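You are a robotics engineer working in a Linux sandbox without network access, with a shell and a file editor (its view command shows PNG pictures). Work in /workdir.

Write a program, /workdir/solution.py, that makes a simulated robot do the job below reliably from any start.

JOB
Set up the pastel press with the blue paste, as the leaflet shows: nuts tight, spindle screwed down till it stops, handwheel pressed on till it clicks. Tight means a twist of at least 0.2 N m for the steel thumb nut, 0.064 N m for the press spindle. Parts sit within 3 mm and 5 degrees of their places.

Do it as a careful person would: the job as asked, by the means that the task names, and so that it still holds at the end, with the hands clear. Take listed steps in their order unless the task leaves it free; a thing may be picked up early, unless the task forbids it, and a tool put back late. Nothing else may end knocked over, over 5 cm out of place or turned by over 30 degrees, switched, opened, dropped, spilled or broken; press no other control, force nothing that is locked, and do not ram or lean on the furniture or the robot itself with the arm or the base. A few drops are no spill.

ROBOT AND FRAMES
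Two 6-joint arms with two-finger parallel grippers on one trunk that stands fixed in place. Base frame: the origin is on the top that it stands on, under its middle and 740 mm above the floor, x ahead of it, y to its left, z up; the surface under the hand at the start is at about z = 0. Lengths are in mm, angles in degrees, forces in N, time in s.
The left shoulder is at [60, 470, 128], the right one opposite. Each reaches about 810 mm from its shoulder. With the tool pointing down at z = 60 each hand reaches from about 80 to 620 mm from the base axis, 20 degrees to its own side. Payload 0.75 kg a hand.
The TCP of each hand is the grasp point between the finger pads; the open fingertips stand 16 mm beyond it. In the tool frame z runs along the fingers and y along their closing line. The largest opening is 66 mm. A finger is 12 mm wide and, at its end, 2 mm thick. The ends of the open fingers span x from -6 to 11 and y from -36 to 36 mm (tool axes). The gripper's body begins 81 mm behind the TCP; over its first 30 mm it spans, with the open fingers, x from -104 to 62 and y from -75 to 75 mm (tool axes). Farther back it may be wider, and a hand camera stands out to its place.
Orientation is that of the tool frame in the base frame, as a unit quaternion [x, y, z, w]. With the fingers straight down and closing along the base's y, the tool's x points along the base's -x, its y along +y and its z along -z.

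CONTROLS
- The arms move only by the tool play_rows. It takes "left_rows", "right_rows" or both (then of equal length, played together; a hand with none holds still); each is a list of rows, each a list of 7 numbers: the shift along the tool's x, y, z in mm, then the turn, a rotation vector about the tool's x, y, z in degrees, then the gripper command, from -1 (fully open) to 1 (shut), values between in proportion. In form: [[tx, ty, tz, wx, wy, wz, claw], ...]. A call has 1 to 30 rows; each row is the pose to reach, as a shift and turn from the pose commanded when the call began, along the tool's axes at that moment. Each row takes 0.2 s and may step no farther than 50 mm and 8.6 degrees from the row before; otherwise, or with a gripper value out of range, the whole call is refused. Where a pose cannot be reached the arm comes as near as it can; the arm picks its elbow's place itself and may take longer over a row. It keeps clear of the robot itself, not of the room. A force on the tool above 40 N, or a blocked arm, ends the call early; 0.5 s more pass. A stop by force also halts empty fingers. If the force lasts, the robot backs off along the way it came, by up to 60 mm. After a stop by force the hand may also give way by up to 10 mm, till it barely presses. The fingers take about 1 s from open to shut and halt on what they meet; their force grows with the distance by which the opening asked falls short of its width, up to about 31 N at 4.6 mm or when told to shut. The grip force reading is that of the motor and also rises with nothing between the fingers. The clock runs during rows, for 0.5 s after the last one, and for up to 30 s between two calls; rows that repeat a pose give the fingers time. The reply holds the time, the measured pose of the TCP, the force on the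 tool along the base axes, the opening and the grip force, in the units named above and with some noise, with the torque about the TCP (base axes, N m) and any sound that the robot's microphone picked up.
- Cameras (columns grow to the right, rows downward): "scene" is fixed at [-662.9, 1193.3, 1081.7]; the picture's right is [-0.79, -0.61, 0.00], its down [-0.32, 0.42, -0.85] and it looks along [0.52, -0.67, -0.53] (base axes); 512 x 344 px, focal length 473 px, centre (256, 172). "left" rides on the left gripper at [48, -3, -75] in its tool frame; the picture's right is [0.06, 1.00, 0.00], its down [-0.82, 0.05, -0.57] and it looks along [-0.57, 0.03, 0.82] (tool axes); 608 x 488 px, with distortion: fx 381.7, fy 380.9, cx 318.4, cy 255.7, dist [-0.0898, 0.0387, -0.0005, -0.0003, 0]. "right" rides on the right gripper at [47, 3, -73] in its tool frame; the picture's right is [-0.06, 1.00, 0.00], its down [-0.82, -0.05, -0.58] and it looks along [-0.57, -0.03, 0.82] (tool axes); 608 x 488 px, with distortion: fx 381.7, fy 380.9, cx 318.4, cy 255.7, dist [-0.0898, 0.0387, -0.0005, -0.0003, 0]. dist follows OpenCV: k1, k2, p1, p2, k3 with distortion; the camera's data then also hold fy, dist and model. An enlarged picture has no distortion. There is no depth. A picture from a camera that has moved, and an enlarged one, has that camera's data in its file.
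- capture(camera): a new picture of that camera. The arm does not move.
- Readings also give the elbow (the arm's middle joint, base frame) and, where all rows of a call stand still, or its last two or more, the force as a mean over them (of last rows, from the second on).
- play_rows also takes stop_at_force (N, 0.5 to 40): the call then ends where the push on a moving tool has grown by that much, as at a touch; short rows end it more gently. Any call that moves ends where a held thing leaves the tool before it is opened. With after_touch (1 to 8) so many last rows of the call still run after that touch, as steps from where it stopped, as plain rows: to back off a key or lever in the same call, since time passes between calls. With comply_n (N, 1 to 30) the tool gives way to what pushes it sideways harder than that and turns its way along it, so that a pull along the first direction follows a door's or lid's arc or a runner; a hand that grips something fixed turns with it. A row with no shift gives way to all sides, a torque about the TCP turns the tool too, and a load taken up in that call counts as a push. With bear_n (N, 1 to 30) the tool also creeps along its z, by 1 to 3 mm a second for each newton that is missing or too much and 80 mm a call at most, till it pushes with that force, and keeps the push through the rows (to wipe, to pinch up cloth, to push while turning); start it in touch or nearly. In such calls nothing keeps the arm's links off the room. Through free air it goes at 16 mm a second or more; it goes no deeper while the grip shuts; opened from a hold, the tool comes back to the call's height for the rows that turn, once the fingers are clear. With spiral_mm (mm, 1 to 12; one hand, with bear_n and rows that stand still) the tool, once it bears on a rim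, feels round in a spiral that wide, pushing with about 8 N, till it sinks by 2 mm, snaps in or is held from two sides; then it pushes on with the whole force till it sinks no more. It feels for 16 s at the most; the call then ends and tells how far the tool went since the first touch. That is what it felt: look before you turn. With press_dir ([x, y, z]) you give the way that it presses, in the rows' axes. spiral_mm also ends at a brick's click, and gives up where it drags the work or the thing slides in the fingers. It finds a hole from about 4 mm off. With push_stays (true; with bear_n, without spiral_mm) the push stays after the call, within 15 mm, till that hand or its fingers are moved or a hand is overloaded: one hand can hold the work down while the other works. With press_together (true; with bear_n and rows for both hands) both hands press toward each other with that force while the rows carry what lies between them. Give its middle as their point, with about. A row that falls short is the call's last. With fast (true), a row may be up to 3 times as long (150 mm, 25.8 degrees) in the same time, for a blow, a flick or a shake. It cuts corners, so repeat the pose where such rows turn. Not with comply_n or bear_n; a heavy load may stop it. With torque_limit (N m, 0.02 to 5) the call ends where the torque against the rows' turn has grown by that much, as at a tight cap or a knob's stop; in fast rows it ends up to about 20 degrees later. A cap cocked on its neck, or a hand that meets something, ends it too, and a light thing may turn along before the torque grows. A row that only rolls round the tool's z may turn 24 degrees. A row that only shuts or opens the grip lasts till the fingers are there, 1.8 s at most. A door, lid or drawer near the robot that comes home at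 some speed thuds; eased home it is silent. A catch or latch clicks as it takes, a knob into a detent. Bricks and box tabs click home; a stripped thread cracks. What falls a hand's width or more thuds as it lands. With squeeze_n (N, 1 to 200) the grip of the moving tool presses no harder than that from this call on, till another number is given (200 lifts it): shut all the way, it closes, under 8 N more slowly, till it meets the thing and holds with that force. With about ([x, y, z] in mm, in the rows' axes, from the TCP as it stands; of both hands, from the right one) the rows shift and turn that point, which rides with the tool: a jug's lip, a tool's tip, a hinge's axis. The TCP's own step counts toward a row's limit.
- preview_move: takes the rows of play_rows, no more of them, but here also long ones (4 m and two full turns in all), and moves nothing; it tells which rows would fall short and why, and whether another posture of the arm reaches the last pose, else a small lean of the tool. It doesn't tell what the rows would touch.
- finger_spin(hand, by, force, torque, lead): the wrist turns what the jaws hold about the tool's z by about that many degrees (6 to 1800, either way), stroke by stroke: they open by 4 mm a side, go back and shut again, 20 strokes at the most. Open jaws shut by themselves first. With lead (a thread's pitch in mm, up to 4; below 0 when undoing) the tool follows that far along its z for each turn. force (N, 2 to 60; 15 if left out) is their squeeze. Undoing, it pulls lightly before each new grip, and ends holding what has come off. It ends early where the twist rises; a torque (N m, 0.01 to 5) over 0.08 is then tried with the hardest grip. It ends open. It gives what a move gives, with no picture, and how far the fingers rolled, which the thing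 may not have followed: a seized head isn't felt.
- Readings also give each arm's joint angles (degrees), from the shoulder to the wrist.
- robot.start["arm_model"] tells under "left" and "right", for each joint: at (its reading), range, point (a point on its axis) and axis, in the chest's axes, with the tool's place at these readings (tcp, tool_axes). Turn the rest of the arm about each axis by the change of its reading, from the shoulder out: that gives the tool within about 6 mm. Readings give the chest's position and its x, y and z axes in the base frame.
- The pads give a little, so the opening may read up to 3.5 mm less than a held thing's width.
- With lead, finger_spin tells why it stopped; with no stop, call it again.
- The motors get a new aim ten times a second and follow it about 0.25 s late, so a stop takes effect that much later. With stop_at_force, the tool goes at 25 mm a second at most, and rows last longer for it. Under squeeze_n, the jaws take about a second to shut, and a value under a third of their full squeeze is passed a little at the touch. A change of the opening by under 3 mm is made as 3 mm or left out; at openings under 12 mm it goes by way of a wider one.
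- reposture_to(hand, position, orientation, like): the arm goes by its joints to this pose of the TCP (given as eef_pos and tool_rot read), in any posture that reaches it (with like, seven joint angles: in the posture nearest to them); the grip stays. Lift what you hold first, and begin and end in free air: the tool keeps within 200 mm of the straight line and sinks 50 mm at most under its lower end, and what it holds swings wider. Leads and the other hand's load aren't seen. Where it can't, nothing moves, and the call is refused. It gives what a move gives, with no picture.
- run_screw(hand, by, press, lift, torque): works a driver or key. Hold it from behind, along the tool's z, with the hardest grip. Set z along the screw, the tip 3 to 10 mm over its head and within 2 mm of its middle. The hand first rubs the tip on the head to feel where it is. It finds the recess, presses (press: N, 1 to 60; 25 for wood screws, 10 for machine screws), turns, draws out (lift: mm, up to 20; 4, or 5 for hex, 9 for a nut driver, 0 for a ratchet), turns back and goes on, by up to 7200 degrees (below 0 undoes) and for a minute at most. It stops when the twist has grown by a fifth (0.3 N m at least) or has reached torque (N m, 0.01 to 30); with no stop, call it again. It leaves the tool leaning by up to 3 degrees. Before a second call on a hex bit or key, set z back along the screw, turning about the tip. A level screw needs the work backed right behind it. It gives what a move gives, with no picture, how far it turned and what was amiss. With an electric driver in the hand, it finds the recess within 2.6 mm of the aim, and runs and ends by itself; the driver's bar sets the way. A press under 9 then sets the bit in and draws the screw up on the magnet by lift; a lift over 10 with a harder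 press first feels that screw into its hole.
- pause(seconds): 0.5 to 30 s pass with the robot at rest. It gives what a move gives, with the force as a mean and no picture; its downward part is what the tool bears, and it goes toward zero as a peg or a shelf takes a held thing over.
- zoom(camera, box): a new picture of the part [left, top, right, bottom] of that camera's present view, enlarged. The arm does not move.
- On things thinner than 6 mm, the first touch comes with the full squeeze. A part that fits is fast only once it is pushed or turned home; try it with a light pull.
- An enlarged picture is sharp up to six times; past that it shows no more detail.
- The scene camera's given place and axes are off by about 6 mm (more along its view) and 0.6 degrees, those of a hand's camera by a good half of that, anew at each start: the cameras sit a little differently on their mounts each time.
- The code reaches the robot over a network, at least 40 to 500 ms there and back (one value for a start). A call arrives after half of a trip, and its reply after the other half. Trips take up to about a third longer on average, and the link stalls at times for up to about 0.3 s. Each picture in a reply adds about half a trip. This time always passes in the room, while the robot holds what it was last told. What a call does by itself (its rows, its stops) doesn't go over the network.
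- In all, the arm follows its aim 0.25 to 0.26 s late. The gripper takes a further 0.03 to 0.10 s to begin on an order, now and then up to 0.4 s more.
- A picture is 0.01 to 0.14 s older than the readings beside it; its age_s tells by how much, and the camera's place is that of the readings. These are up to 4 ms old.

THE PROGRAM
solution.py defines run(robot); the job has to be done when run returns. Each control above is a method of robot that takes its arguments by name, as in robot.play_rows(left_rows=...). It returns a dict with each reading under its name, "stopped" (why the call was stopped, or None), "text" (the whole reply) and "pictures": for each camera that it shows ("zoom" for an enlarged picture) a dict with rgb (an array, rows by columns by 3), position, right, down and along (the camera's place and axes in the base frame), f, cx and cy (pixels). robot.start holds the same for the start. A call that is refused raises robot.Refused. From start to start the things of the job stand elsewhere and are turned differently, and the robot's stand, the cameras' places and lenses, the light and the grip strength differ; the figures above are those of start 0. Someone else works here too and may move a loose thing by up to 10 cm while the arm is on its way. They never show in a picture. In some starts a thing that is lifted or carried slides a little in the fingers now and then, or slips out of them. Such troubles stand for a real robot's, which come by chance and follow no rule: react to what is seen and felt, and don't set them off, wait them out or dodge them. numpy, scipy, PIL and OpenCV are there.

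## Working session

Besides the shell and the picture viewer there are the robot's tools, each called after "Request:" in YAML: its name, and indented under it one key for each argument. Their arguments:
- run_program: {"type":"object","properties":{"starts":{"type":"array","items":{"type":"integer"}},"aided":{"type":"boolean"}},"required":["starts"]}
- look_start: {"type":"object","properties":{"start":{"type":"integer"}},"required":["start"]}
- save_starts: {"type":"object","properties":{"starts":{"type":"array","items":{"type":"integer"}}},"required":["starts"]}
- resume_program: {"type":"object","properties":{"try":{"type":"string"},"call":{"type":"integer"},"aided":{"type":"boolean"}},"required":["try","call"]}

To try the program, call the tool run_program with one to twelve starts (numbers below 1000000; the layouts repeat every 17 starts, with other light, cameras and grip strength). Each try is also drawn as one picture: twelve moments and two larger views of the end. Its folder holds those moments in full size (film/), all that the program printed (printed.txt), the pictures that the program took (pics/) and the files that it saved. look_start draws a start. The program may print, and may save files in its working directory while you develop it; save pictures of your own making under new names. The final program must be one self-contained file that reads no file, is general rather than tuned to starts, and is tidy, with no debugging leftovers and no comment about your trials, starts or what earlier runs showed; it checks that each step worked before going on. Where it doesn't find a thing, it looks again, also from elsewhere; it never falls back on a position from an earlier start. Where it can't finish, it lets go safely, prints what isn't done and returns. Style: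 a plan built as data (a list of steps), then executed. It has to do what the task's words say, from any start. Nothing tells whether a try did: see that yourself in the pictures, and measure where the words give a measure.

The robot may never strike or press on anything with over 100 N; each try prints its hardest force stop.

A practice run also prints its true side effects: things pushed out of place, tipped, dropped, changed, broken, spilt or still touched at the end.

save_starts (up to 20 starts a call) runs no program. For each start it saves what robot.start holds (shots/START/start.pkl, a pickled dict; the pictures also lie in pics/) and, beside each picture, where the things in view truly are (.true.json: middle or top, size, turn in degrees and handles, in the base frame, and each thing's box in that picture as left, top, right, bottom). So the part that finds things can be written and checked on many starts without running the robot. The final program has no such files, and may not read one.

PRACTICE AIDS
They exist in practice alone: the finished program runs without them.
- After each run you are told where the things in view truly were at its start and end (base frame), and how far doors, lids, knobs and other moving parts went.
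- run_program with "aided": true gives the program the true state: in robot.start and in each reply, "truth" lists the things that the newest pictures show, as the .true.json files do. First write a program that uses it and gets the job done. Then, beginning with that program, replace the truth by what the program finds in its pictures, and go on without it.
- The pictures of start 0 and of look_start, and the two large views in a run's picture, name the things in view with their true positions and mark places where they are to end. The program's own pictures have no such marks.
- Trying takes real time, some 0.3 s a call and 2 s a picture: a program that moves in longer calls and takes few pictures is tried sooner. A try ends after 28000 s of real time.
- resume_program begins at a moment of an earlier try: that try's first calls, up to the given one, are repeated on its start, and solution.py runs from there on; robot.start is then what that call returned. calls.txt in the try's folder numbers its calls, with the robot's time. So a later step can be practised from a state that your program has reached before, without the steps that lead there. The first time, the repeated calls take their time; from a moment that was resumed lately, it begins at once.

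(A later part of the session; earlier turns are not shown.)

```bash
cd /workdir && ls && wc -l src/*.py && cat tools/final.sh tools/dev.sh tools/build.sh && cat src/00_head.py src/10_shapes.py
```

```text
dev
pics
runs
shots
solution.py
src
start0
tmp
tools
    96 src/00_head.py
   249 src/10_shapes.py
   130 src/20_kin.py
   205 src/30_view.py
    77 src/40_calib.py
   242 src/50_arm.py
   177 src/55_room.py
   347 src/60_eyes.py
    36 src/65_plan.py
   206 src/70_reach.py
   362 src/80_work.py
  2127 total
#!/bin/sh
cd /workdir && sh tools/build.sh && python3 - <<'P'
import re
s=''.join(l for l in open('dev/prog.py') if not l.rstrip().endswith('#D'))
open('solution.py','w').write(s)
P
python3 -c "import sys; sys.path.insert(0,'/workdir'); import solution; print('ok', len(open('/workdir/solution.py').read().splitlines()))"
#!/bin/sh
cd /workdir && sh tools/build.sh && cp tmp/sol_dev.py solution.py && cat solution.py
#!/bin/sh
cd /workdir && cat src/*.py | python3 -c "import sys; print(sys.stdin.read().rstrip())" > dev/prog.py && python3 -c "import sys; sys.path.insert(0,'/workdir/dev'); import prog"
"""Set up the pastel press with the blue paste, in the leaflet's order.

The arms' readings are off by degrees, so both arms are first calibrated on the press itself.
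Every part is then found by colour, measured by fitting its outline, and put in place by the
steps listed in PLAN. Lengths are in mm, angles in degrees, poses are 4 x 4 matrices.
"""
from collections import namedtuple
from contextlib import suppress
from dataclasses import dataclass, field
from functools import lru_cache, partial
from itertools import islice, product

import cv2
import numpy as np
from scipy.linalg import block_diag
from scipy.sparse.csgraph import dijkstra
from scipy.spatial.transform import Rotation


from hooks import log, show, checkpoint  #D
class Trouble(Exception):
    """Something did not go as intended; the step may be tried again."""


class Impasse(Exception):
    """The job cannot be finished."""


# ---------------------------------------------------------------- geometry

UP = np.array([0.0, 0.0, 1.0])
norm = np.linalg.norm


def vec(*values):
    return np.array(values, float)


def pose(R=None, p=(0, 0, 0)):
    T = np.eye(4)
    T[:3, 3] = p
    if R is not None:
        T[:3, :3] = R
    return T


def shift(x, y, z):
    return pose(None, (x, y, z))


def turn(x, y, z):
    return pose(cv2.Rodrigues(np.radians(vec(x, y, z)))[0])


def twist(x):
    return shift(*x[:3]) @ turn(*x[3:])


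def untwist(T):
    return np.r_[T[:3, 3], Rotation.from_matrix(T[:3, :3]).as_rotvec(degrees=True)]


def inv(T):
    return pose(T[:3, :3].T, -T[:3, :3].T @ T[:3, 3])


def apply(T, points):
    return np.asarray(points, float) @ T[:3, :3].T + T[:3, 3]


def flat(x, y, yaw, z=0.0):
    return shift(x, y, z) @ turn(0, 0, yaw)


def raised(T, height):
    return shift(0, 0, height) @ T


def heading(direction):
    return np.degrees(np.arctan2(direction[1], direction[0]))


def tilt(T):
    return np.degrees(np.arccos(np.clip(T[2, 2], -1, 1)))


def in_own_axes(T):
    """The matrix that takes a twist from the room's axes to those of a pose."""
    return np.kron(np.eye(2), T[:3, :3].T)


def between(start, end, share):
    """The pose that lies the given share of the straight way from start to end."""
    return start @ twist(untwist(inv(start) @ end) * share)


# ---------------------------------------------------------------- shapes

def edge_line(a, b, step):
    a, b = np.asarray(a, float), np.asarray(b, float)
    n = max(2, int(norm(b - a) / step))
    return a + ((np.arange(n) + 0.5) / n)[:, None] * (b - a), np.tile((b - a) / norm(b - a), (n, 1))


def edge_circle(x, y, r, z, step):
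    a = np.linspace(0, 2 * np.pi, max(12, int(2 * np.pi * r / step)), endpoint=False)
    return np.c_[x + r * np.cos(a), y + r * np.sin(a), z + 0 * a], np.c_[-np.sin(a), np.cos(a), 0 * a]


def crosses(planes, points, rays):
    """Which of the stretches points .. points + rays pass through the convex body n . p < d."""
    rate = rays @ planes[:, :3].T
    at = (planes[:, 3] - points @ planes[:, :3].T) / np.where(abs(rate) < 1e-9, 1e-9, rate)
    return np.where(rate <= -1e-9, at, 0).max(1, initial=0) < np.where(rate > -1e-9, at, 1).min(1, initial=1)


@dataclass(frozen=True)
class Drum:
    """An upright cylinder or tube. Its drawn edges: t(op rim), b(ottom rim), s(ides)."""
    r: float
    z0: float
    z1: float
    drawn: str = 'tbs'
    x: float = 0.0
    y: float = 0.0
    bore: float = 0.0

    def edges(self, eye, step):
        lines = [edge_circle(self.x, self.y, self.r, z, step)
                 for letter, z in (('t', self.z1), ('b', self.z0)) if letter in self.drawn]
        away = eye[:2] - (self.x, self.y)
        if 's' in self.drawn and norm(away) > self.r * 1.05:
            for sign in (1, -1):
                a = np.arctan2(away[1], away[0]) + sign * np.arccos(self.r / norm(away))
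                x, y = self.x + self.r * np.cos(a), self.y + self.r * np.sin(a)
                lean = norm(away) / norm(eye - (self.x, self.y, self.z1))
                lines.append(edge_line((x, y, self.z0), (x, y, self.z1), step / lean))
        return lines

    def hides(self, points, rays):
        if self.z1 - self.z0 < 0.7:
            return np.zeros(len(points), bool)
        off = points[:, :2] - (self.x, self.y)
        a, b = (rays[:, :2] ** 2).sum(1) + 1e-9, (off * rays[:, :2]).sum(1)
        root = np.sqrt(np.maximum(b * b - a * ((off ** 2).sum(1) - (self.r - 0.3) ** 2), 0))
        ends = (vec(self.z0 + 0.3, self.z1 - 0.3) - points[:, 2:]) / (rays[:, 2:] + 1e-9)
        enter = np.maximum((-b - root) / a, ends.min(1)).clip(min=0)
        leave = np.minimum((-b + root) / a, ends.max(1)).clip(max=1)
        if self.bore:
            return (enter < leave) & (norm([off + t[:, None] * rays[:, :2] for t in (enter, leave)], axis=2).max(0) > self.bore)
        return enter < leave

    def bounds(self):
        """Middle, half sizes and the radius by which the outline is rounded."""
        return vec(self.x, self.y, (self.z0 + self.z1) / 2), vec(0, 0, (self.z1 - self.z0) / 2), self.r

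    def hull(self):
        levels = np.linspace(self.z0, self.z1, 2 + int((self.z1 - self.z0) / 7))
        rims = [edge_circle(self.x, self.y, self.r, z, 10)[0] for z in levels]
        return np.vstack(rims + [(self.x, self.y, z) for z in levels])


@dataclass(frozen=True)
class Block:
    """A box. Its drawn edges: t(op), b(ottom), s(ides), or the o(utline) of a box with rounded edges."""
    x0: float
    x1: float
    y0: float
    y1: float
    z0: float
    z1: float
    drawn: str = 'tbs'

    def corners(self):
        return np.array([(self.x0, self.y0), (self.x1, self.y0), (self.x1, self.y1), (self.x0, self.y1)], float)

    def edges(self, eye, step):
        lines = []
        for a, b in zip(self.corners(), np.roll(self.corners(), -1, 0)):
            along = (b - a) / norm(b - a)
            if 's' in self.drawn:
                lines.append(edge_line((*a, self.z0), (*a, self.z1), step))
            levels = [vec(0, 0, z) for letter, z in (('t', self.z1), ('b', self.z0)) if letter in self.drawn]
            if 'o' in self.drawn:
                out, r = vec(along[1], -along[0]), 1.5
                before = (eye[:2] - a) @ out
                grazing = vec(eye[2], -before) / np.hypot(eye[2], before)
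                levels.append(vec(*out * r * (grazing[0] - 1), (r if before > -r else self.z1 - r) + r * grazing[1]))
            lines += [edge_line(vec(*a + 3 * along, 0) + level, vec(*b - 3 * along, 0) + level, step)
                      for level in levels]
        return lines

    def hides(self, points, rays):
        reach = vec(self.x1, self.y1, self.z1, -self.x0, -self.y0, -self.z0) - 0.3
        return crosses(np.c_[np.r_[np.eye(3), -np.eye(3)], reach], points, rays)

    def bounds(self):
        low, high = vec(self.x0, self.y0, self.z0), vec(self.x1, self.y1, self.z1)
        return (low + high) / 2, (high - low) / 2, 0.0

    def hull(self):
        middle, half, _ = self.bounds()
        grid = np.stack(np.meshgrid(*(np.linspace(-1, 1, 2 + int(size / 6)) for size in half)), -1).reshape(-1, 3)
        return middle + half * grid[abs(grid).max(1) == 1]


@dataclass(frozen=True)
class Finger:
    """One finger in the tool frame, at the given opening."""
    opening: float
    sign: int

    def edges(self, eye, step):
        ends = (((7.6, -0.12, 16.3), (-0.2, -0.12, 16.3)), ((9.0, 2.92, 14.3), (13.1, 11.44, -5.7)),
                ((-1.96, 0.08, 14.3), (-15.68, 3.92, -23.7)))
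        return [edge_line(*(np.add(pair, (0, self.opening / 2, 0)) * (1, self.sign, 1)), 1.0) for pair in ends]

    def hides(self, points, rays):
        planes = np.array([(0, 0, 1, 17.2), (1, 0, 0.25, 13.5), (-1, 0, 0.361, 8.1), (0, -1, -0.1, -0.8),
                           (0, 1, 0.43, 10.0), (0, 0, -1, 60)])
        mirror = (1, self.sign, 1)
        return crosses(planes, points * mirror - (0, self.opening / 2, 0), rays * mirror)

    def hull(self):
        return np.array([(x, self.sign * (self.opening / 2 + y), z) for z in (16, 10, 3, -5, -14, -24, -35, -46, -56, -66)
                         for x in np.linspace(max(0.361 * z - 8, -27), min(13.5 - 0.25 * z, 27), 3 if z > -20 else 5)
                         for y in np.linspace(0, min(9.7 - 0.4 * z, 30), 2 if z > -20 else 4)])


def ring(r, z, x=0.0, y=0.0):
    return Drum(r, z, z, 't', x, y)


def hull(solids):
    """Points all over the surface of some solids."""
    return np.vstack([solid.hull() for solid in solids])


WIDE_OPEN = 66.0
POST_Y, SHOULDER_Z, STUD_Z = 58.0, 156.0, 184.0

SHAPES = {
    'press': [Block(-90, 50.1, -95.1, 95.1, 0, 7.8, 'o'), Block(-38, 38, -73, 73, 0, 41, ''),
              Block(-40, 40, -75, 75, 40, 49.5, 't'), ring(11.4, 49.5),
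              *[Drum(7.9, 49.5, SHOULDER_Z, 'ts', 0, y) for y in (-POST_Y, POST_Y)],
              *[Drum(3.8, SHOULDER_Z, STUD_Z - 3, 's', 0, y) for y in (-POST_Y, POST_Y)],
              *[Drum(3, STUD_Z - 3, STUD_Z, '', 0, y) for y in (-POST_Y, POST_Y)],
              *[ring(4.15, 8.1, x, y) for x in (-78.1, 38.5) for y in (-84.2, 84.2)]],
    'tray': [Block(-55.1, 55.1, -25.5, 25.5, 0, 15.3, 't'), Block(-54.3, 54.3, -24.6, 24.6, 0, 0, 'b')],
    'die': [Drum(25, 12, 20), Drum(10.9, 1.4, 12, 'bs'), Drum(9.4, 0, 1.4, ''), Drum(19.8, 20, 30),
            Drum(18, 30, 32, 't'), ring(11, 32), ring(5.8, 0)],
    'barrel': [Drum(24.93, 1, 69.25, bore=20.25), Drum(24, 0, 70, '', bore=20.25), ring(20.25, 70), ring(20.25, 0)],
    'slug': [Drum(19, 3, 43), Drum(16, 0, 46, 'tb')],
    'piston': [Drum(19.75, 2, 16.5, 'bs'), Drum(19.1, 0, 17.3, 't'), Drum(11, 17.3, 31, 'bs'), Drum(10, 31, 32.2, 't')],
    'yoke': [Block(-74.9, 74.9, -16.9, 16.9, 0.4, 13.8), Drum(13.95, 14.7, 21.4), ring(6.65, 22.2), ring(6.65, 0),
             *[ring(4.7, z, x) for z in (0, 14) for x in (-POST_Y, POST_Y)]],
    'nut': [Drum(13.2, 4.5, 14, 'b'), Drum(8, 0.7, 4.5, 'b'), Drum(12.93, 14, 15, 't'), ring(4.3, 15), ring(4.2, 0)],
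    'spindle': [Drum(13.8, 47.2, 60, 'bs'), Drum(4.5, 0, 8, 'bs'), Drum(5.8, 8, 47, ''), Drum(13.45, 60, 60.7, 't'),
                Drum(5, 60.7, 71.5, 'bs'), Drum(3.5, 71.5, 72.7, 't')],
    'handwheel': [Drum(28.3, 4, 16.1), Drum(11, 0.4, 18, 'b'), ring(20.8, 3.9), ring(5.2, 0)],
    'holder': [Block(-25, 25, -25, 25, 0, 32), ring(6.7, 32)],
    'leaflet': [Block(0, 285, -213, 213, -120, 0)],
    'tub': [Drum(41, 0, 79, 't')],
}


@dataclass(eq=False)
class Thing:
    """Something in the room. state: 'fixed', 'loose' (on the table), 'held' or 'fitted' (on the press)."""
    kind: str
    pose: np.ndarray
    state: str = 'loose'
    solids: list = field(default_factory=list)

    def __post_init__(self):
        self.solids = self.solids or SHAPES[self.kind]

    @property
    def at(self):
        return self.pose[:3, 3]

    @property
    def points(self):
        return apply(self.pose, hull(self.solids))

    @property
    def middle(self):
        """The middle of its widest piece."""
        return apply(self.pose, self.solids[0].bounds()[0])

    @property
    def is_round(self):
        return isinstance(self.solids[0], Drum)


# The face by which each thing is found from above: a rectangle of half sizes x, y, grown by a radius.
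Face = namedtuple('Face', 'colour height x y radius hole')
FACES = {
    'leaflet': Face('table', 0, 8, 210, 0, 0),
    'tub': Face('vivid', 76, 0, 0, 41, 0),
    'holder': Face('wood', 32, 25, 25, 0, 0),
    'tray': Face('plain', 8, 53, 24, 0, 0),
    'die': Face('brass', 20, 0, 0, 25, 0),
    'barrel': Face('grey', 70, 0, 0, 24.6, 20.2),
    'slug': Face('blue', 35, 0, 0, 19, 0),
    'piston': Face('grey', 19, 0, 0, 19.5, 0),
    'yoke': Face('red', 14, 75, 17, 0, 0),
    'nut': Face('grey', 15, 0, 0, 13, 4.3),
    'spindle': Face('grey', 60, 0, 0, 13.5, 0),
    'handwheel': Face('black', 14, 0, 0, 28.6, 0),
}
FALLEN_FACES = {'barrel': Face('plain', 32, 35, 22, 0, 0), 'nut': Face('grey', 16, 0, 0, 11, 0),
                'spindle': Face('grey', 18, 0, 0, 11, 0), 'handwheel': Face('black', 35, 27, 10, 0, 0)}


def standing(kind, x, y, yaw):
    """A thing that stands on the table the right way up."""
    return Thing(kind, flat(x, y, yaw) @ (shift(-10, 0, 0) @ turn(0, -70, 0) if kind == 'leaflet' else np.eye(4)))


# The steepest tilt from which each part rights itself, and those at which it can come to rest when it has fallen.
RIGHTING = {'tray': 70, 'die': 69, 'barrel': 30, 'slug': 30, 'piston': 52, 'yoke': 62, 'nut': 67, 'spindle': 0,
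            'handwheel': 72}
FALLEN_TILTS = {'tray': (90,), 'die': (38, 117, 180), 'barrel': (90,), 'slug': (90,), 'piston': (90, 121, 180),
                'yoke': (90, 180), 'nut': (90, 180), 'spindle': (78, 100), 'handwheel': (90, 180)}


def resting(kind, x, y, attitude):
    """A thing that touches the table in the given attitude, with its middle over a point."""
    thing = Thing(kind, attitude)
    thing.pose = shift(x - thing.middle[0], y - thing.middle[1], -thing.points[:, 2].min()) @ attitude
    return thing


def ways_to_lie(thing):
    """All the poses in which a thing might rest at its place, if it may have fallen over."""
    if thing.is_round:
        attitudes = [turn(0, 0, yaw) @ turn(0, angle, 0) for angle in (0, *FALLEN_TILTS[thing.kind])
                     for yaw in range(0, 360, 20 if angle % 180 else 360)]
    else:
        attitudes = [turn(0, 0, heading(thing.pose[:, 0]) + half) @ turn(angle, 0, 0)
                     for angle in (0, *FALLEN_TILTS[thing.kind]) for half in range(0, 360, 180 if angle % 180 else 360)]
    return [resting(thing.kind, *thing.middle[:2], attitude).pose for attitude in attitudes]
```

```bash
cd /workdir && cat src/80_work.py
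```

```text
# ---------------------------------------------------------------- doing the work

ATTEMPTS = 10
AIMS = ((0, 0), (0, 0), (0, 1.5), (0, -1.5), (1.5, 0), (-1.5, 0), (0, 3), (0, -3))
LAST_TURN, TWIST_PER_DEGREE, TWIST_DOUBT, IDLE_TWIST = 120.0, 0.02, 0.09, 0.03


class Fitter:
    """Carries out the steps of the plan."""

    def __init__(self, robot):
        readings = dict(robot.start)
        self.arms = [Arm(side, robot, readings) for side in ('left', 'right')]
        self.room = Room(self.arms)
        self.eyes = Eyes(self.arms, self.room)
        self.planner = Planner(self.room)
        self.part, self.setbacks = None, 0

    def carry_out(self, step):
        """Do a step's actions in turn and check each; after trouble, go on from how things are found to stand."""
        self.part = None
        for attempt in range(ATTEMPTS):
            try:
                if attempt:
                    self.back_off(step)
                delivered = self.has_worked(step, 'deliver')
                for action in step.actions[delivered:]:
                    log('ACTION', action, step.kind, self.arms[0].readings['clock'])  #D
                    getattr(self, action)(step)
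                    if not self.has_worked(step, action):
                        raise Trouble(f'the {step.kind} does not sit as it should')
                return
            except Trouble as trouble:
                log('TROUBLE', trouble)  #D
                print(f'While trying to {step.title}: {trouble}.')
                self.setbacks += 1
        raise Impasse(f'it was not possible to {step.title}')

    def seat(self, step):
        """Where a step's part is to end."""
        return pose(self.eyes.press.pose[:3, :3], self.room.all(step.onto)[0].at * (1, 1, 0)) @ step.seat

    def beside(self, place, offset):
        """A pose moved along the press's axes."""
        return shift(*self.eyes.press.pose[:3, :3] @ offset) @ place

    def has_worked(self, step, action):
        """Look whether the part is where an action should have left it, and note where it is."""
        part = self.part
        if part is None or part.state != 'fitted':
            return False
        seat = pose(part.pose[:3, :3], self.seat(step)[:3, 3])
        others = [self.beside(seat, offset) for offset in np.linspace(0, step.entry, 2 + int(norm(step.entry) / 4))]
        last_leg = np.linspace(seat, self.beside(seat, step.release), 40)[:, :3, 3]
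        seen, under_way = None, False
        for seen, view in self.eyes.locate(part, others):
            offset = (seen - seat)[:3, 3]
            angle = tilt(seen) if part.is_round else norm(untwist(inv(seat) @ seen)[3:])
            seated = norm(offset[:2]) < 2.8 and abs(offset[2]) < 2.8 and angle < 4.5
            nearest = last_leg[norm(last_leg - seen[:3, 3], axis=1).argmin()]
            under_way = len(step.actions) > 1 and norm(nearest - seen[:3, 3]) < 5 and angle < 8
            if under_way and norm(nearest - part.at) > 2:
                self.eyes.move(part, pose(seat[:3, :3], nearest))
            if seated or under_way and action != step.actions[-1]:
                self.eyes.sight(view, part, 0.55)
                return True
        if seen is None:
            self.eyes.lose(part)
        elif not under_way:
            self.eyes.move(part, seen)
            part.state = 'loose'
        return False

    def back_off(self, step):
        """After trouble: note what has been dropped, and lift the working hand clear."""
        for arm in self.arms:
            if arm.held and not arm.has_load():
                part, arm.held = arm.held, None
                part.pose = arm.tool @ arm.hold
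                if part is self.part and norm((part.pose - self.seat(step))[:2, 3]) < 8:
                    self.note_delivery(step, self.seat(step))
                else:
                    self.eyes.lose(part)
            if not arm.held and arm.claw == 1:
                arm.jaws(arm.opening + 10)
            if abs(arm.joints - REST).max() > 8:
                arm.mishaps = np.vstack([arm.mishaps, arm.joints])
                arm.sweep(np.linspace(arm.joints, arm.model.joints_for(arm.run_up(arm.tool)), 6)[1:])

    def stand_back(self):
        """Put down what is still held, and take the hands clear."""
        for arm in self.arms:
            if arm.held:
                self.put_down(arm, lambda *_: Way(0))
        self.room.park()

    # ---- handling

    def confirm(self, arm, thing):
        """Look at a thing again and learn where just it is."""
        if not self.eyes.sight(self.eyes.look(arm), thing, 0.5):
            if thing.state == 'loose':
                self.eyes.lose(thing)
            raise Trouble(f'the {thing.kind} is not where it was')

    def reach(self, arm, thing, grasp):
        """Bring the open fingers round a thing, looking at it on the way; grasp is the tool's pose in its frame."""
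        hold = inv(grasp)
        widest = thing.points[abs(apply(hold, hull(thing.solids))[:, 1]) > grip_width(thing, hold) / 2 - 3]
        above = widest[:, 2].max() - lowest(thing.pose @ grasp, finger_points(0)) + 5
        self.room.park(but=arm)
        arm.set_jaws(approach_opening(thing, hold))
        self.room.travel(arm, arm.model.joints_for(arm.drawn_back(thing.pose @ grasp, 90)))
        self.confirm(arm, thing)
        arm.come_down_to(raised(thing.pose @ grasp, above))
        self.confirm(arm, thing)
        arm.settle(apply(raised(thing.pose @ grasp, above), PAD), PAD, 1.0)
        if arm.lower((thing.pose @ grasp)[2, 3]) > 3.5:
            raise Trouble(f'the fingers do not get round the {thing.kind}')
        arm.relax()

    def grip(self, move, thing):
        """Take hold of a thing as a move asks. Gives the hold that has come of it."""
        arm, grasp = move.arm, inv(thing.pose) @ move.start @ inv(move.hold)
        log('GRIP', thing.kind, arm.side, 'cost', move.cost, 'lean', 180 - tilt(move.hold), thing.at)  #D
        self.reach(arm, thing, grasp)
        log('reached', apply(inv(arm.tool) @ thing.pose @ grasp, PAD) - PAD)  #D
        arm.close_on(thing, grip_width(thing, move.hold))
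        miss = apply(inv(arm.tool) @ thing.pose @ grasp, PAD) - PAD
        log('gripped', miss, arm.opening, arm.reading('finger_force'), arm.reading('force'))  #D
        return shift(*miss * (1, 0, 1)) @ move.hold

    def pick_up(self, move, thing):
        arm, hold = move.arm, self.grip(move, thing)
        self.eyes.calibration.forget(thing)
        arm.held, arm.hold, thing.state, self.setbacks = thing, hold, 'held', 0
        arm.line(raised(arm.tool, 45), step=10)

    def set_down(self, arm, place):
        """Leave the held thing on the table."""
        thing, tool = arm.held, place @ inv(arm.hold)
        self.room.travel(arm, arm.model.joints_for(arm.run_up(tool, 55)))
        arm.line(raised(tool, 12))
        arm.lower(tool[2, 3] - 1)
        thing.pose, thing.state = shift(*(arm.tool - tool)[:2, 3], 0) @ place, 'loose'
        arm.let_go()
        if tilt(place) > 1 or place[2, 3] > 1:
            self.eyes.lose(thing)

    def put_down(self, arm, finish):
        """Leave the held thing, as it is held, on a spot from which it can be finished."""
        def as_held(there):
            way = there(arm, arm.held, arm.hold)
            return Move(way.cost, arm, end=way.place) if way.cost < np.inf else Move()

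        move = self.planner.aside(arm.held, as_held, finish)
        if move.arm is None:
            raise Trouble(f'there is no place to put the {arm.held.kind} down')
        self.set_down(arm, move.end)

    def move_aside(self, thing, finish):
        """Bring a thing to a free spot from which it can be finished."""
        choice = holds(thing.kind) if tilt(thing.pose) < 20 else rim_holds(thing)
        move = self.planner.aside(thing, partial(self.planner.best_move, thing, choice), finish)
        if move.arm is None:
            self.eyes.lose(thing)
            raise Trouble(f'the {thing.kind} is out of reach')
        log('RELAY', move.cost, move.end[:3, 3], 'tilt', tilt(thing.pose), '->', tilt(move.end))  #D
        self.pick_up(move, thing)
        self.set_down(move.arm, move.end)

    def fetch(self, step):
        """Get hold of a part for a step, so that it can be led to its seat. Gives the arm that holds it."""
        def finish(arm, thing, hold):
            return self.planner.on_press(arm, thing, hold, next(s for s in (way_in, *PLAN) if s.kind == thing.kind))

        way_in, _ = self.planner.way_in(step)
        for arm in (arm for arm in self.arms if arm.held):
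            if arm.held.kind == step.kind and self.setbacks < 3 and finish(arm, arm.held, arm.hold).cost < np.inf:
                return arm
            self.put_down(arm, finish)
        for _ in range(5):
            parts = self.eyes.loose(step.kind)
            way_in, hindrance = self.planner.way_in(step)
            moves = {part: self.planner.best_move(part, holds(step.kind), finish) for part in parts}
            part = min(moves, key=lambda part: moves[part].cost)
            log('way in', way_in.dive, hindrance and hindrance.kind)  #D
            if moves[part].arm and not hindrance:
                self.pick_up(moves[part], part)
                return moves[part].arm
            self.move_aside(hindrance or part, finish)
        raise Trouble(f'the {step.kind} is out of reach')

    def hover(self, arm, step, aim):
        """Carry the held part to just above its entry, or as far beside it as aim says. Gives its pose in the seat."""
        def seat():
            return pose(way.place[:3, :3], self.seat(step)[:3, 3])

        def entry():
            return self.beside(self.planner.lead_in(step, 1) @ seat(), (*aim, 4))

        way = self.planner.on_press(arm, arm.held, arm.hold, step)
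        if way.place is None:
            raise Trouble(f'the {step.kind} cannot be fitted as it is held')
        self.room.travel(arm, arm.model.joints_for(arm.run_up(entry() @ inv(arm.hold), 42.5)))
        for _ in range(5):
            view, hold = self.eyes.look(arm), arm.hold
            self.eyes.sight_held(view, arm)
            if tilt(inv(hold) @ arm.hold) > 5:
                raise Trouble(f'the {step.kind} has swung in the fingers')
            for thing in dict.fromkeys([self.eyes.press, self.room.all(step.onto)[0]]):
                self.eyes.sight(view, thing)
            goal = entry()
            miss = in_own_axes(goal).T @ untwist(inv(goal) @ arm.tool @ arm.hold)
            log('hover', miss); log(None, Thing(step.kind, arm.tool @ arm.hold), self.eyes.press)  #D
            if norm(miss[:2]) < 0.9 and -3 < miss[2] < 7 and norm(miss[3:]) < 1.2:
                return seat()
            if norm(miss[:3]) > 7 or norm(miss[3:]) > 0.8:
                arm.come_down_to(goal @ inv(arm.hold))
            arm.settle(goal[:3, 3], arm.hold[:3, 3], 0.5)
        raise Trouble(f'the {step.kind} cannot be lined up')

    def note_delivery(self, step, seat):
        """Note where the part comes to rest once it is let go: in its seat, unless that takes another action."""
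        self.part.pose, self.part.state = self.beside(seat, step.release) if step.actions[1:] else seat, 'fitted'

    # ---- the actions that the plan names

    def deliver(self, step):
        """Bring the step's part to the press and leave it at its release."""
        arm = self.fetch(step)
        self.part, (step, _) = arm.held, self.planner.way_in(step)
        for aim in AIMS:
            seat = self.hover(arm, step, aim)
            entry, release = arm.tool, self.beside(seat, np.add(step.release, (*aim, 0))) @ inv(arm.hold)
            if step.entry[:2] != step.release[:2]:
                arm.line(raised(release, step.entry[2] + 3), step=4)
            log('slid', (arm.tool - release)[:3, 3], arm.reading('force'))  #D
            if norm((release - arm.tool)[:2, 3]) < 6 and arm.lower(release[2, 3]) < 3:
                log('lowered', aim, (arm.tool @ arm.hold - release @ arm.hold)[:3, 3])  #D
                self.note_delivery(step, seat)
                return arm.let_go()
            log('NOT IN', aim, (arm.tool @ arm.hold - release @ arm.hold)[:3, 3])  #D
            arm.line(entry, raised(entry, 12), step=5)
        raise Trouble(f'the {step.kind} does not go in')

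    def slide_home(self, step):
        """Take the part by its outer end and slide it along the press's plate, up to its stop."""
        part, forward = self.part, self.eyes.press.pose[:3, 0]
        move = self.planner.best_move(part, holds(step.kind, 44) + holds(step.kind, -44),
                                      partial(self.planner.on_table, place=raised(self.seat(step), 1.5)))
        if move.arm is None:
            raise Trouble(f'the end of the {step.kind} is out of reach')
        arm, hold = move.arm, self.grip(move, part)
        seat = pose(move.end[:3, :3], self.seat(step)[:3, 3])
        arm.line(self.beside(seat, (-3, 0, 0)) @ inv(hold), step=6)
        free = arm.reading('force') @ forward
        for _ in range(14):
            log('   slide', (arm.tool @ hold - seat)[:3, 3], arm.reading('force'))  #D
            if arm.reading('force') @ forward < free - 5 or not arm.glide(2.5 * forward):
                break
        self.eyes.move(part, seat)
        arm.let_go()

    def screw_down(self, step):
        """Turn the part stroke by stroke, the last of its way by small nudges, till its twist says that it is tight."""
        part, thread, stroke = self.part, THREADS[step.kind], self.planner.best_stroke(self.part, step)
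        if stroke.arm is None:
            raise Trouble(f'no hand can turn the {step.kind}')
        log('STROKE', stroke.arm.side, stroke.angle, 180 - tilt(stroke.grasp))  #D
        arm, runs_freely = stroke.arm, True
        self.reach(arm, part, stroke.grasp)
        while (left := 360 * (part.at[2] - step.seat[2, 3]) / thread.pitch) > -720:
            start = part.pose
            arm.close_on(part, grip_width(part, inv(stroke.grasp)))
            if runs_freely and left > LAST_TURN + 30:
                has_caught = part.at[2] < step.seat[2, 3] + step.release[2] - thread.pitch
                runs_freely = self.wind(stroke, thread, min(stroke.angle, left - LAST_TURN),
                                        dip=0 if has_caught else 6, torque_limit=0.3)
            elif self.tighten(stroke, thread):
                self.eyes.move(part, raised(part.pose, step.seat[2, 3] - part.at[2]))
                return arm.let_go()
            else:
                runs_freely = True
            self.turn_back(stroke, start)
        raise Trouble(f'the {step.kind} turns without getting tight')

    def wind(self, stroke, thread, angle, **options):
        """Screw the gripped part on by an angle. Tells whether it went all the way."""
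        arm, part, start = stroke.arm, self.part, self.part.pose @ stroke.grasp
        whole = arm.swivel(start, part.at, angle, angle * thread.pitch / 360, **options)
        angle = angle if whole else turned(start, arm.tool)
        log('   wind', angle, arm.twist, arm.opening, arm.reading('force'), apply(arm.tool, PAD) - apply(start, PAD), part.at[2])  #D
        if arm.opening < arm.shut_at - 3:
            raise Trouble(f'the fingers came off the {part.kind}')
        if not whole and 'torque' not in str(arm.readings['stopped']):
            raise Trouble(f'the {arm.side} hand was stopped while turning')
        self.eyes.move(part, screwed(part.pose, part.at, angle, angle * thread.pitch / 360))
        return whole

    def tighten(self, stroke, thread):
        """Nudge the gripped part round for one stroke at most. Tells whether it has got tight beyond doubt."""
        left, twists = stroke.angle, [0.0]
        while left > 3:
            wanted = (thread.tight + TWIST_DOUBT - twists[-1]) / TWIST_PER_DEGREE
            angle = min(max(wanted, 2.5), 5 * len(twists), left)
            self.wind(stroke, thread, angle)
            left, twists = left - angle, twists + [stroke.arm.twist - IDLE_TWIST]
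            if any(np.mean(twists[-count:]) > thread.tight + TWIST_DOUBT / np.sqrt(count) for count in range(1, 10)):
                return True
        return False

    def turn_back(self, stroke, start):
        """Open the fingers and bring them to the stroke's start; if they have strayed, by reaching anew."""
        arm, part, end = stroke.arm, self.part, self.part.pose @ stroke.grasp
        stray = apply(arm.tool, PAD) - apply(end, PAD)
        self.eyes.move(part, pose(start[:3, :3], part.at))
        arm.jaws(arm.shut_at + 15)
        if not arm.anchored or norm(stray[:2]) > 3.5 or abs(stray[2]) > 3:
            arm.let_go()
            self.reach(arm, part, stroke.grasp)
        elif not arm.swivel(end, part.at, -turned(start @ stroke.grasp, end), 0):
            raise Trouble(f'the {arm.side} hand was stopped while turning')

    def press_home(self, step):
        """Bear on the middle of the part with the shut fingers till it is heard to click."""
        part, move = self.part, self.planner.best_push(self.part)
        if move.start is None:
            raise Trouble(f'no hand can press on the {step.kind}')
        arm, touch = move.arm, move.start @ inv(move.hold)
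        log('PUSH', arm.side, move.cost, 180 - tilt(touch))  #D
        self.room.park(but=arm)
        self.room.travel(arm, arm.model.joints_for(arm.run_up(raised(touch, 8))))
        arm.jaws(0, squeeze_n=200)
        arm.come_down_to(raised(touch, 6))
        arm.settle(apply(raised(touch, 6), FINGERTIP), FINGERTIP, 1.0)
        for _ in range(16):
            if arm.clicks or norm(arm.reading('force')) > 36 or not arm.glide(-5 * UP):
                break
            log('   push', arm.tool[:3, 3] - touch[:3, 3], arm.reading('force'))  #D
        arm.line(arm.run_up(touch), step=6)
        arm.jaws(WIDE_OPEN)
        if not any(arm.clicks for arm in self.arms):
            raise Trouble(f'the {step.kind} did not click')
        self.eyes.move(part, raised(part.pose, step.seat[2, 3] - part.at[2]))


def run(robot):
    fitter, to_do = Fitter(robot), list(PLAN)
    try:
        fitter.eyes.survey(['holder'] + [step.kind for step in PLAN])
        while to_do:
            fitter.carry_out(to_do[0])
            print(f'Done: {to_do.pop(0).title}.')
    except (Trouble, Impasse) as trouble:
        print(f'Stopped because {trouble}. Not done: {"; ".join(step.title for step in to_do)}.')
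        with suppress(Trouble):
            fitter.back_off(to_do[0])
    for _ in range(3):
        with suppress(Trouble):
            return fitter.stand_back()
    print('The hands could not be taken clear.')
```

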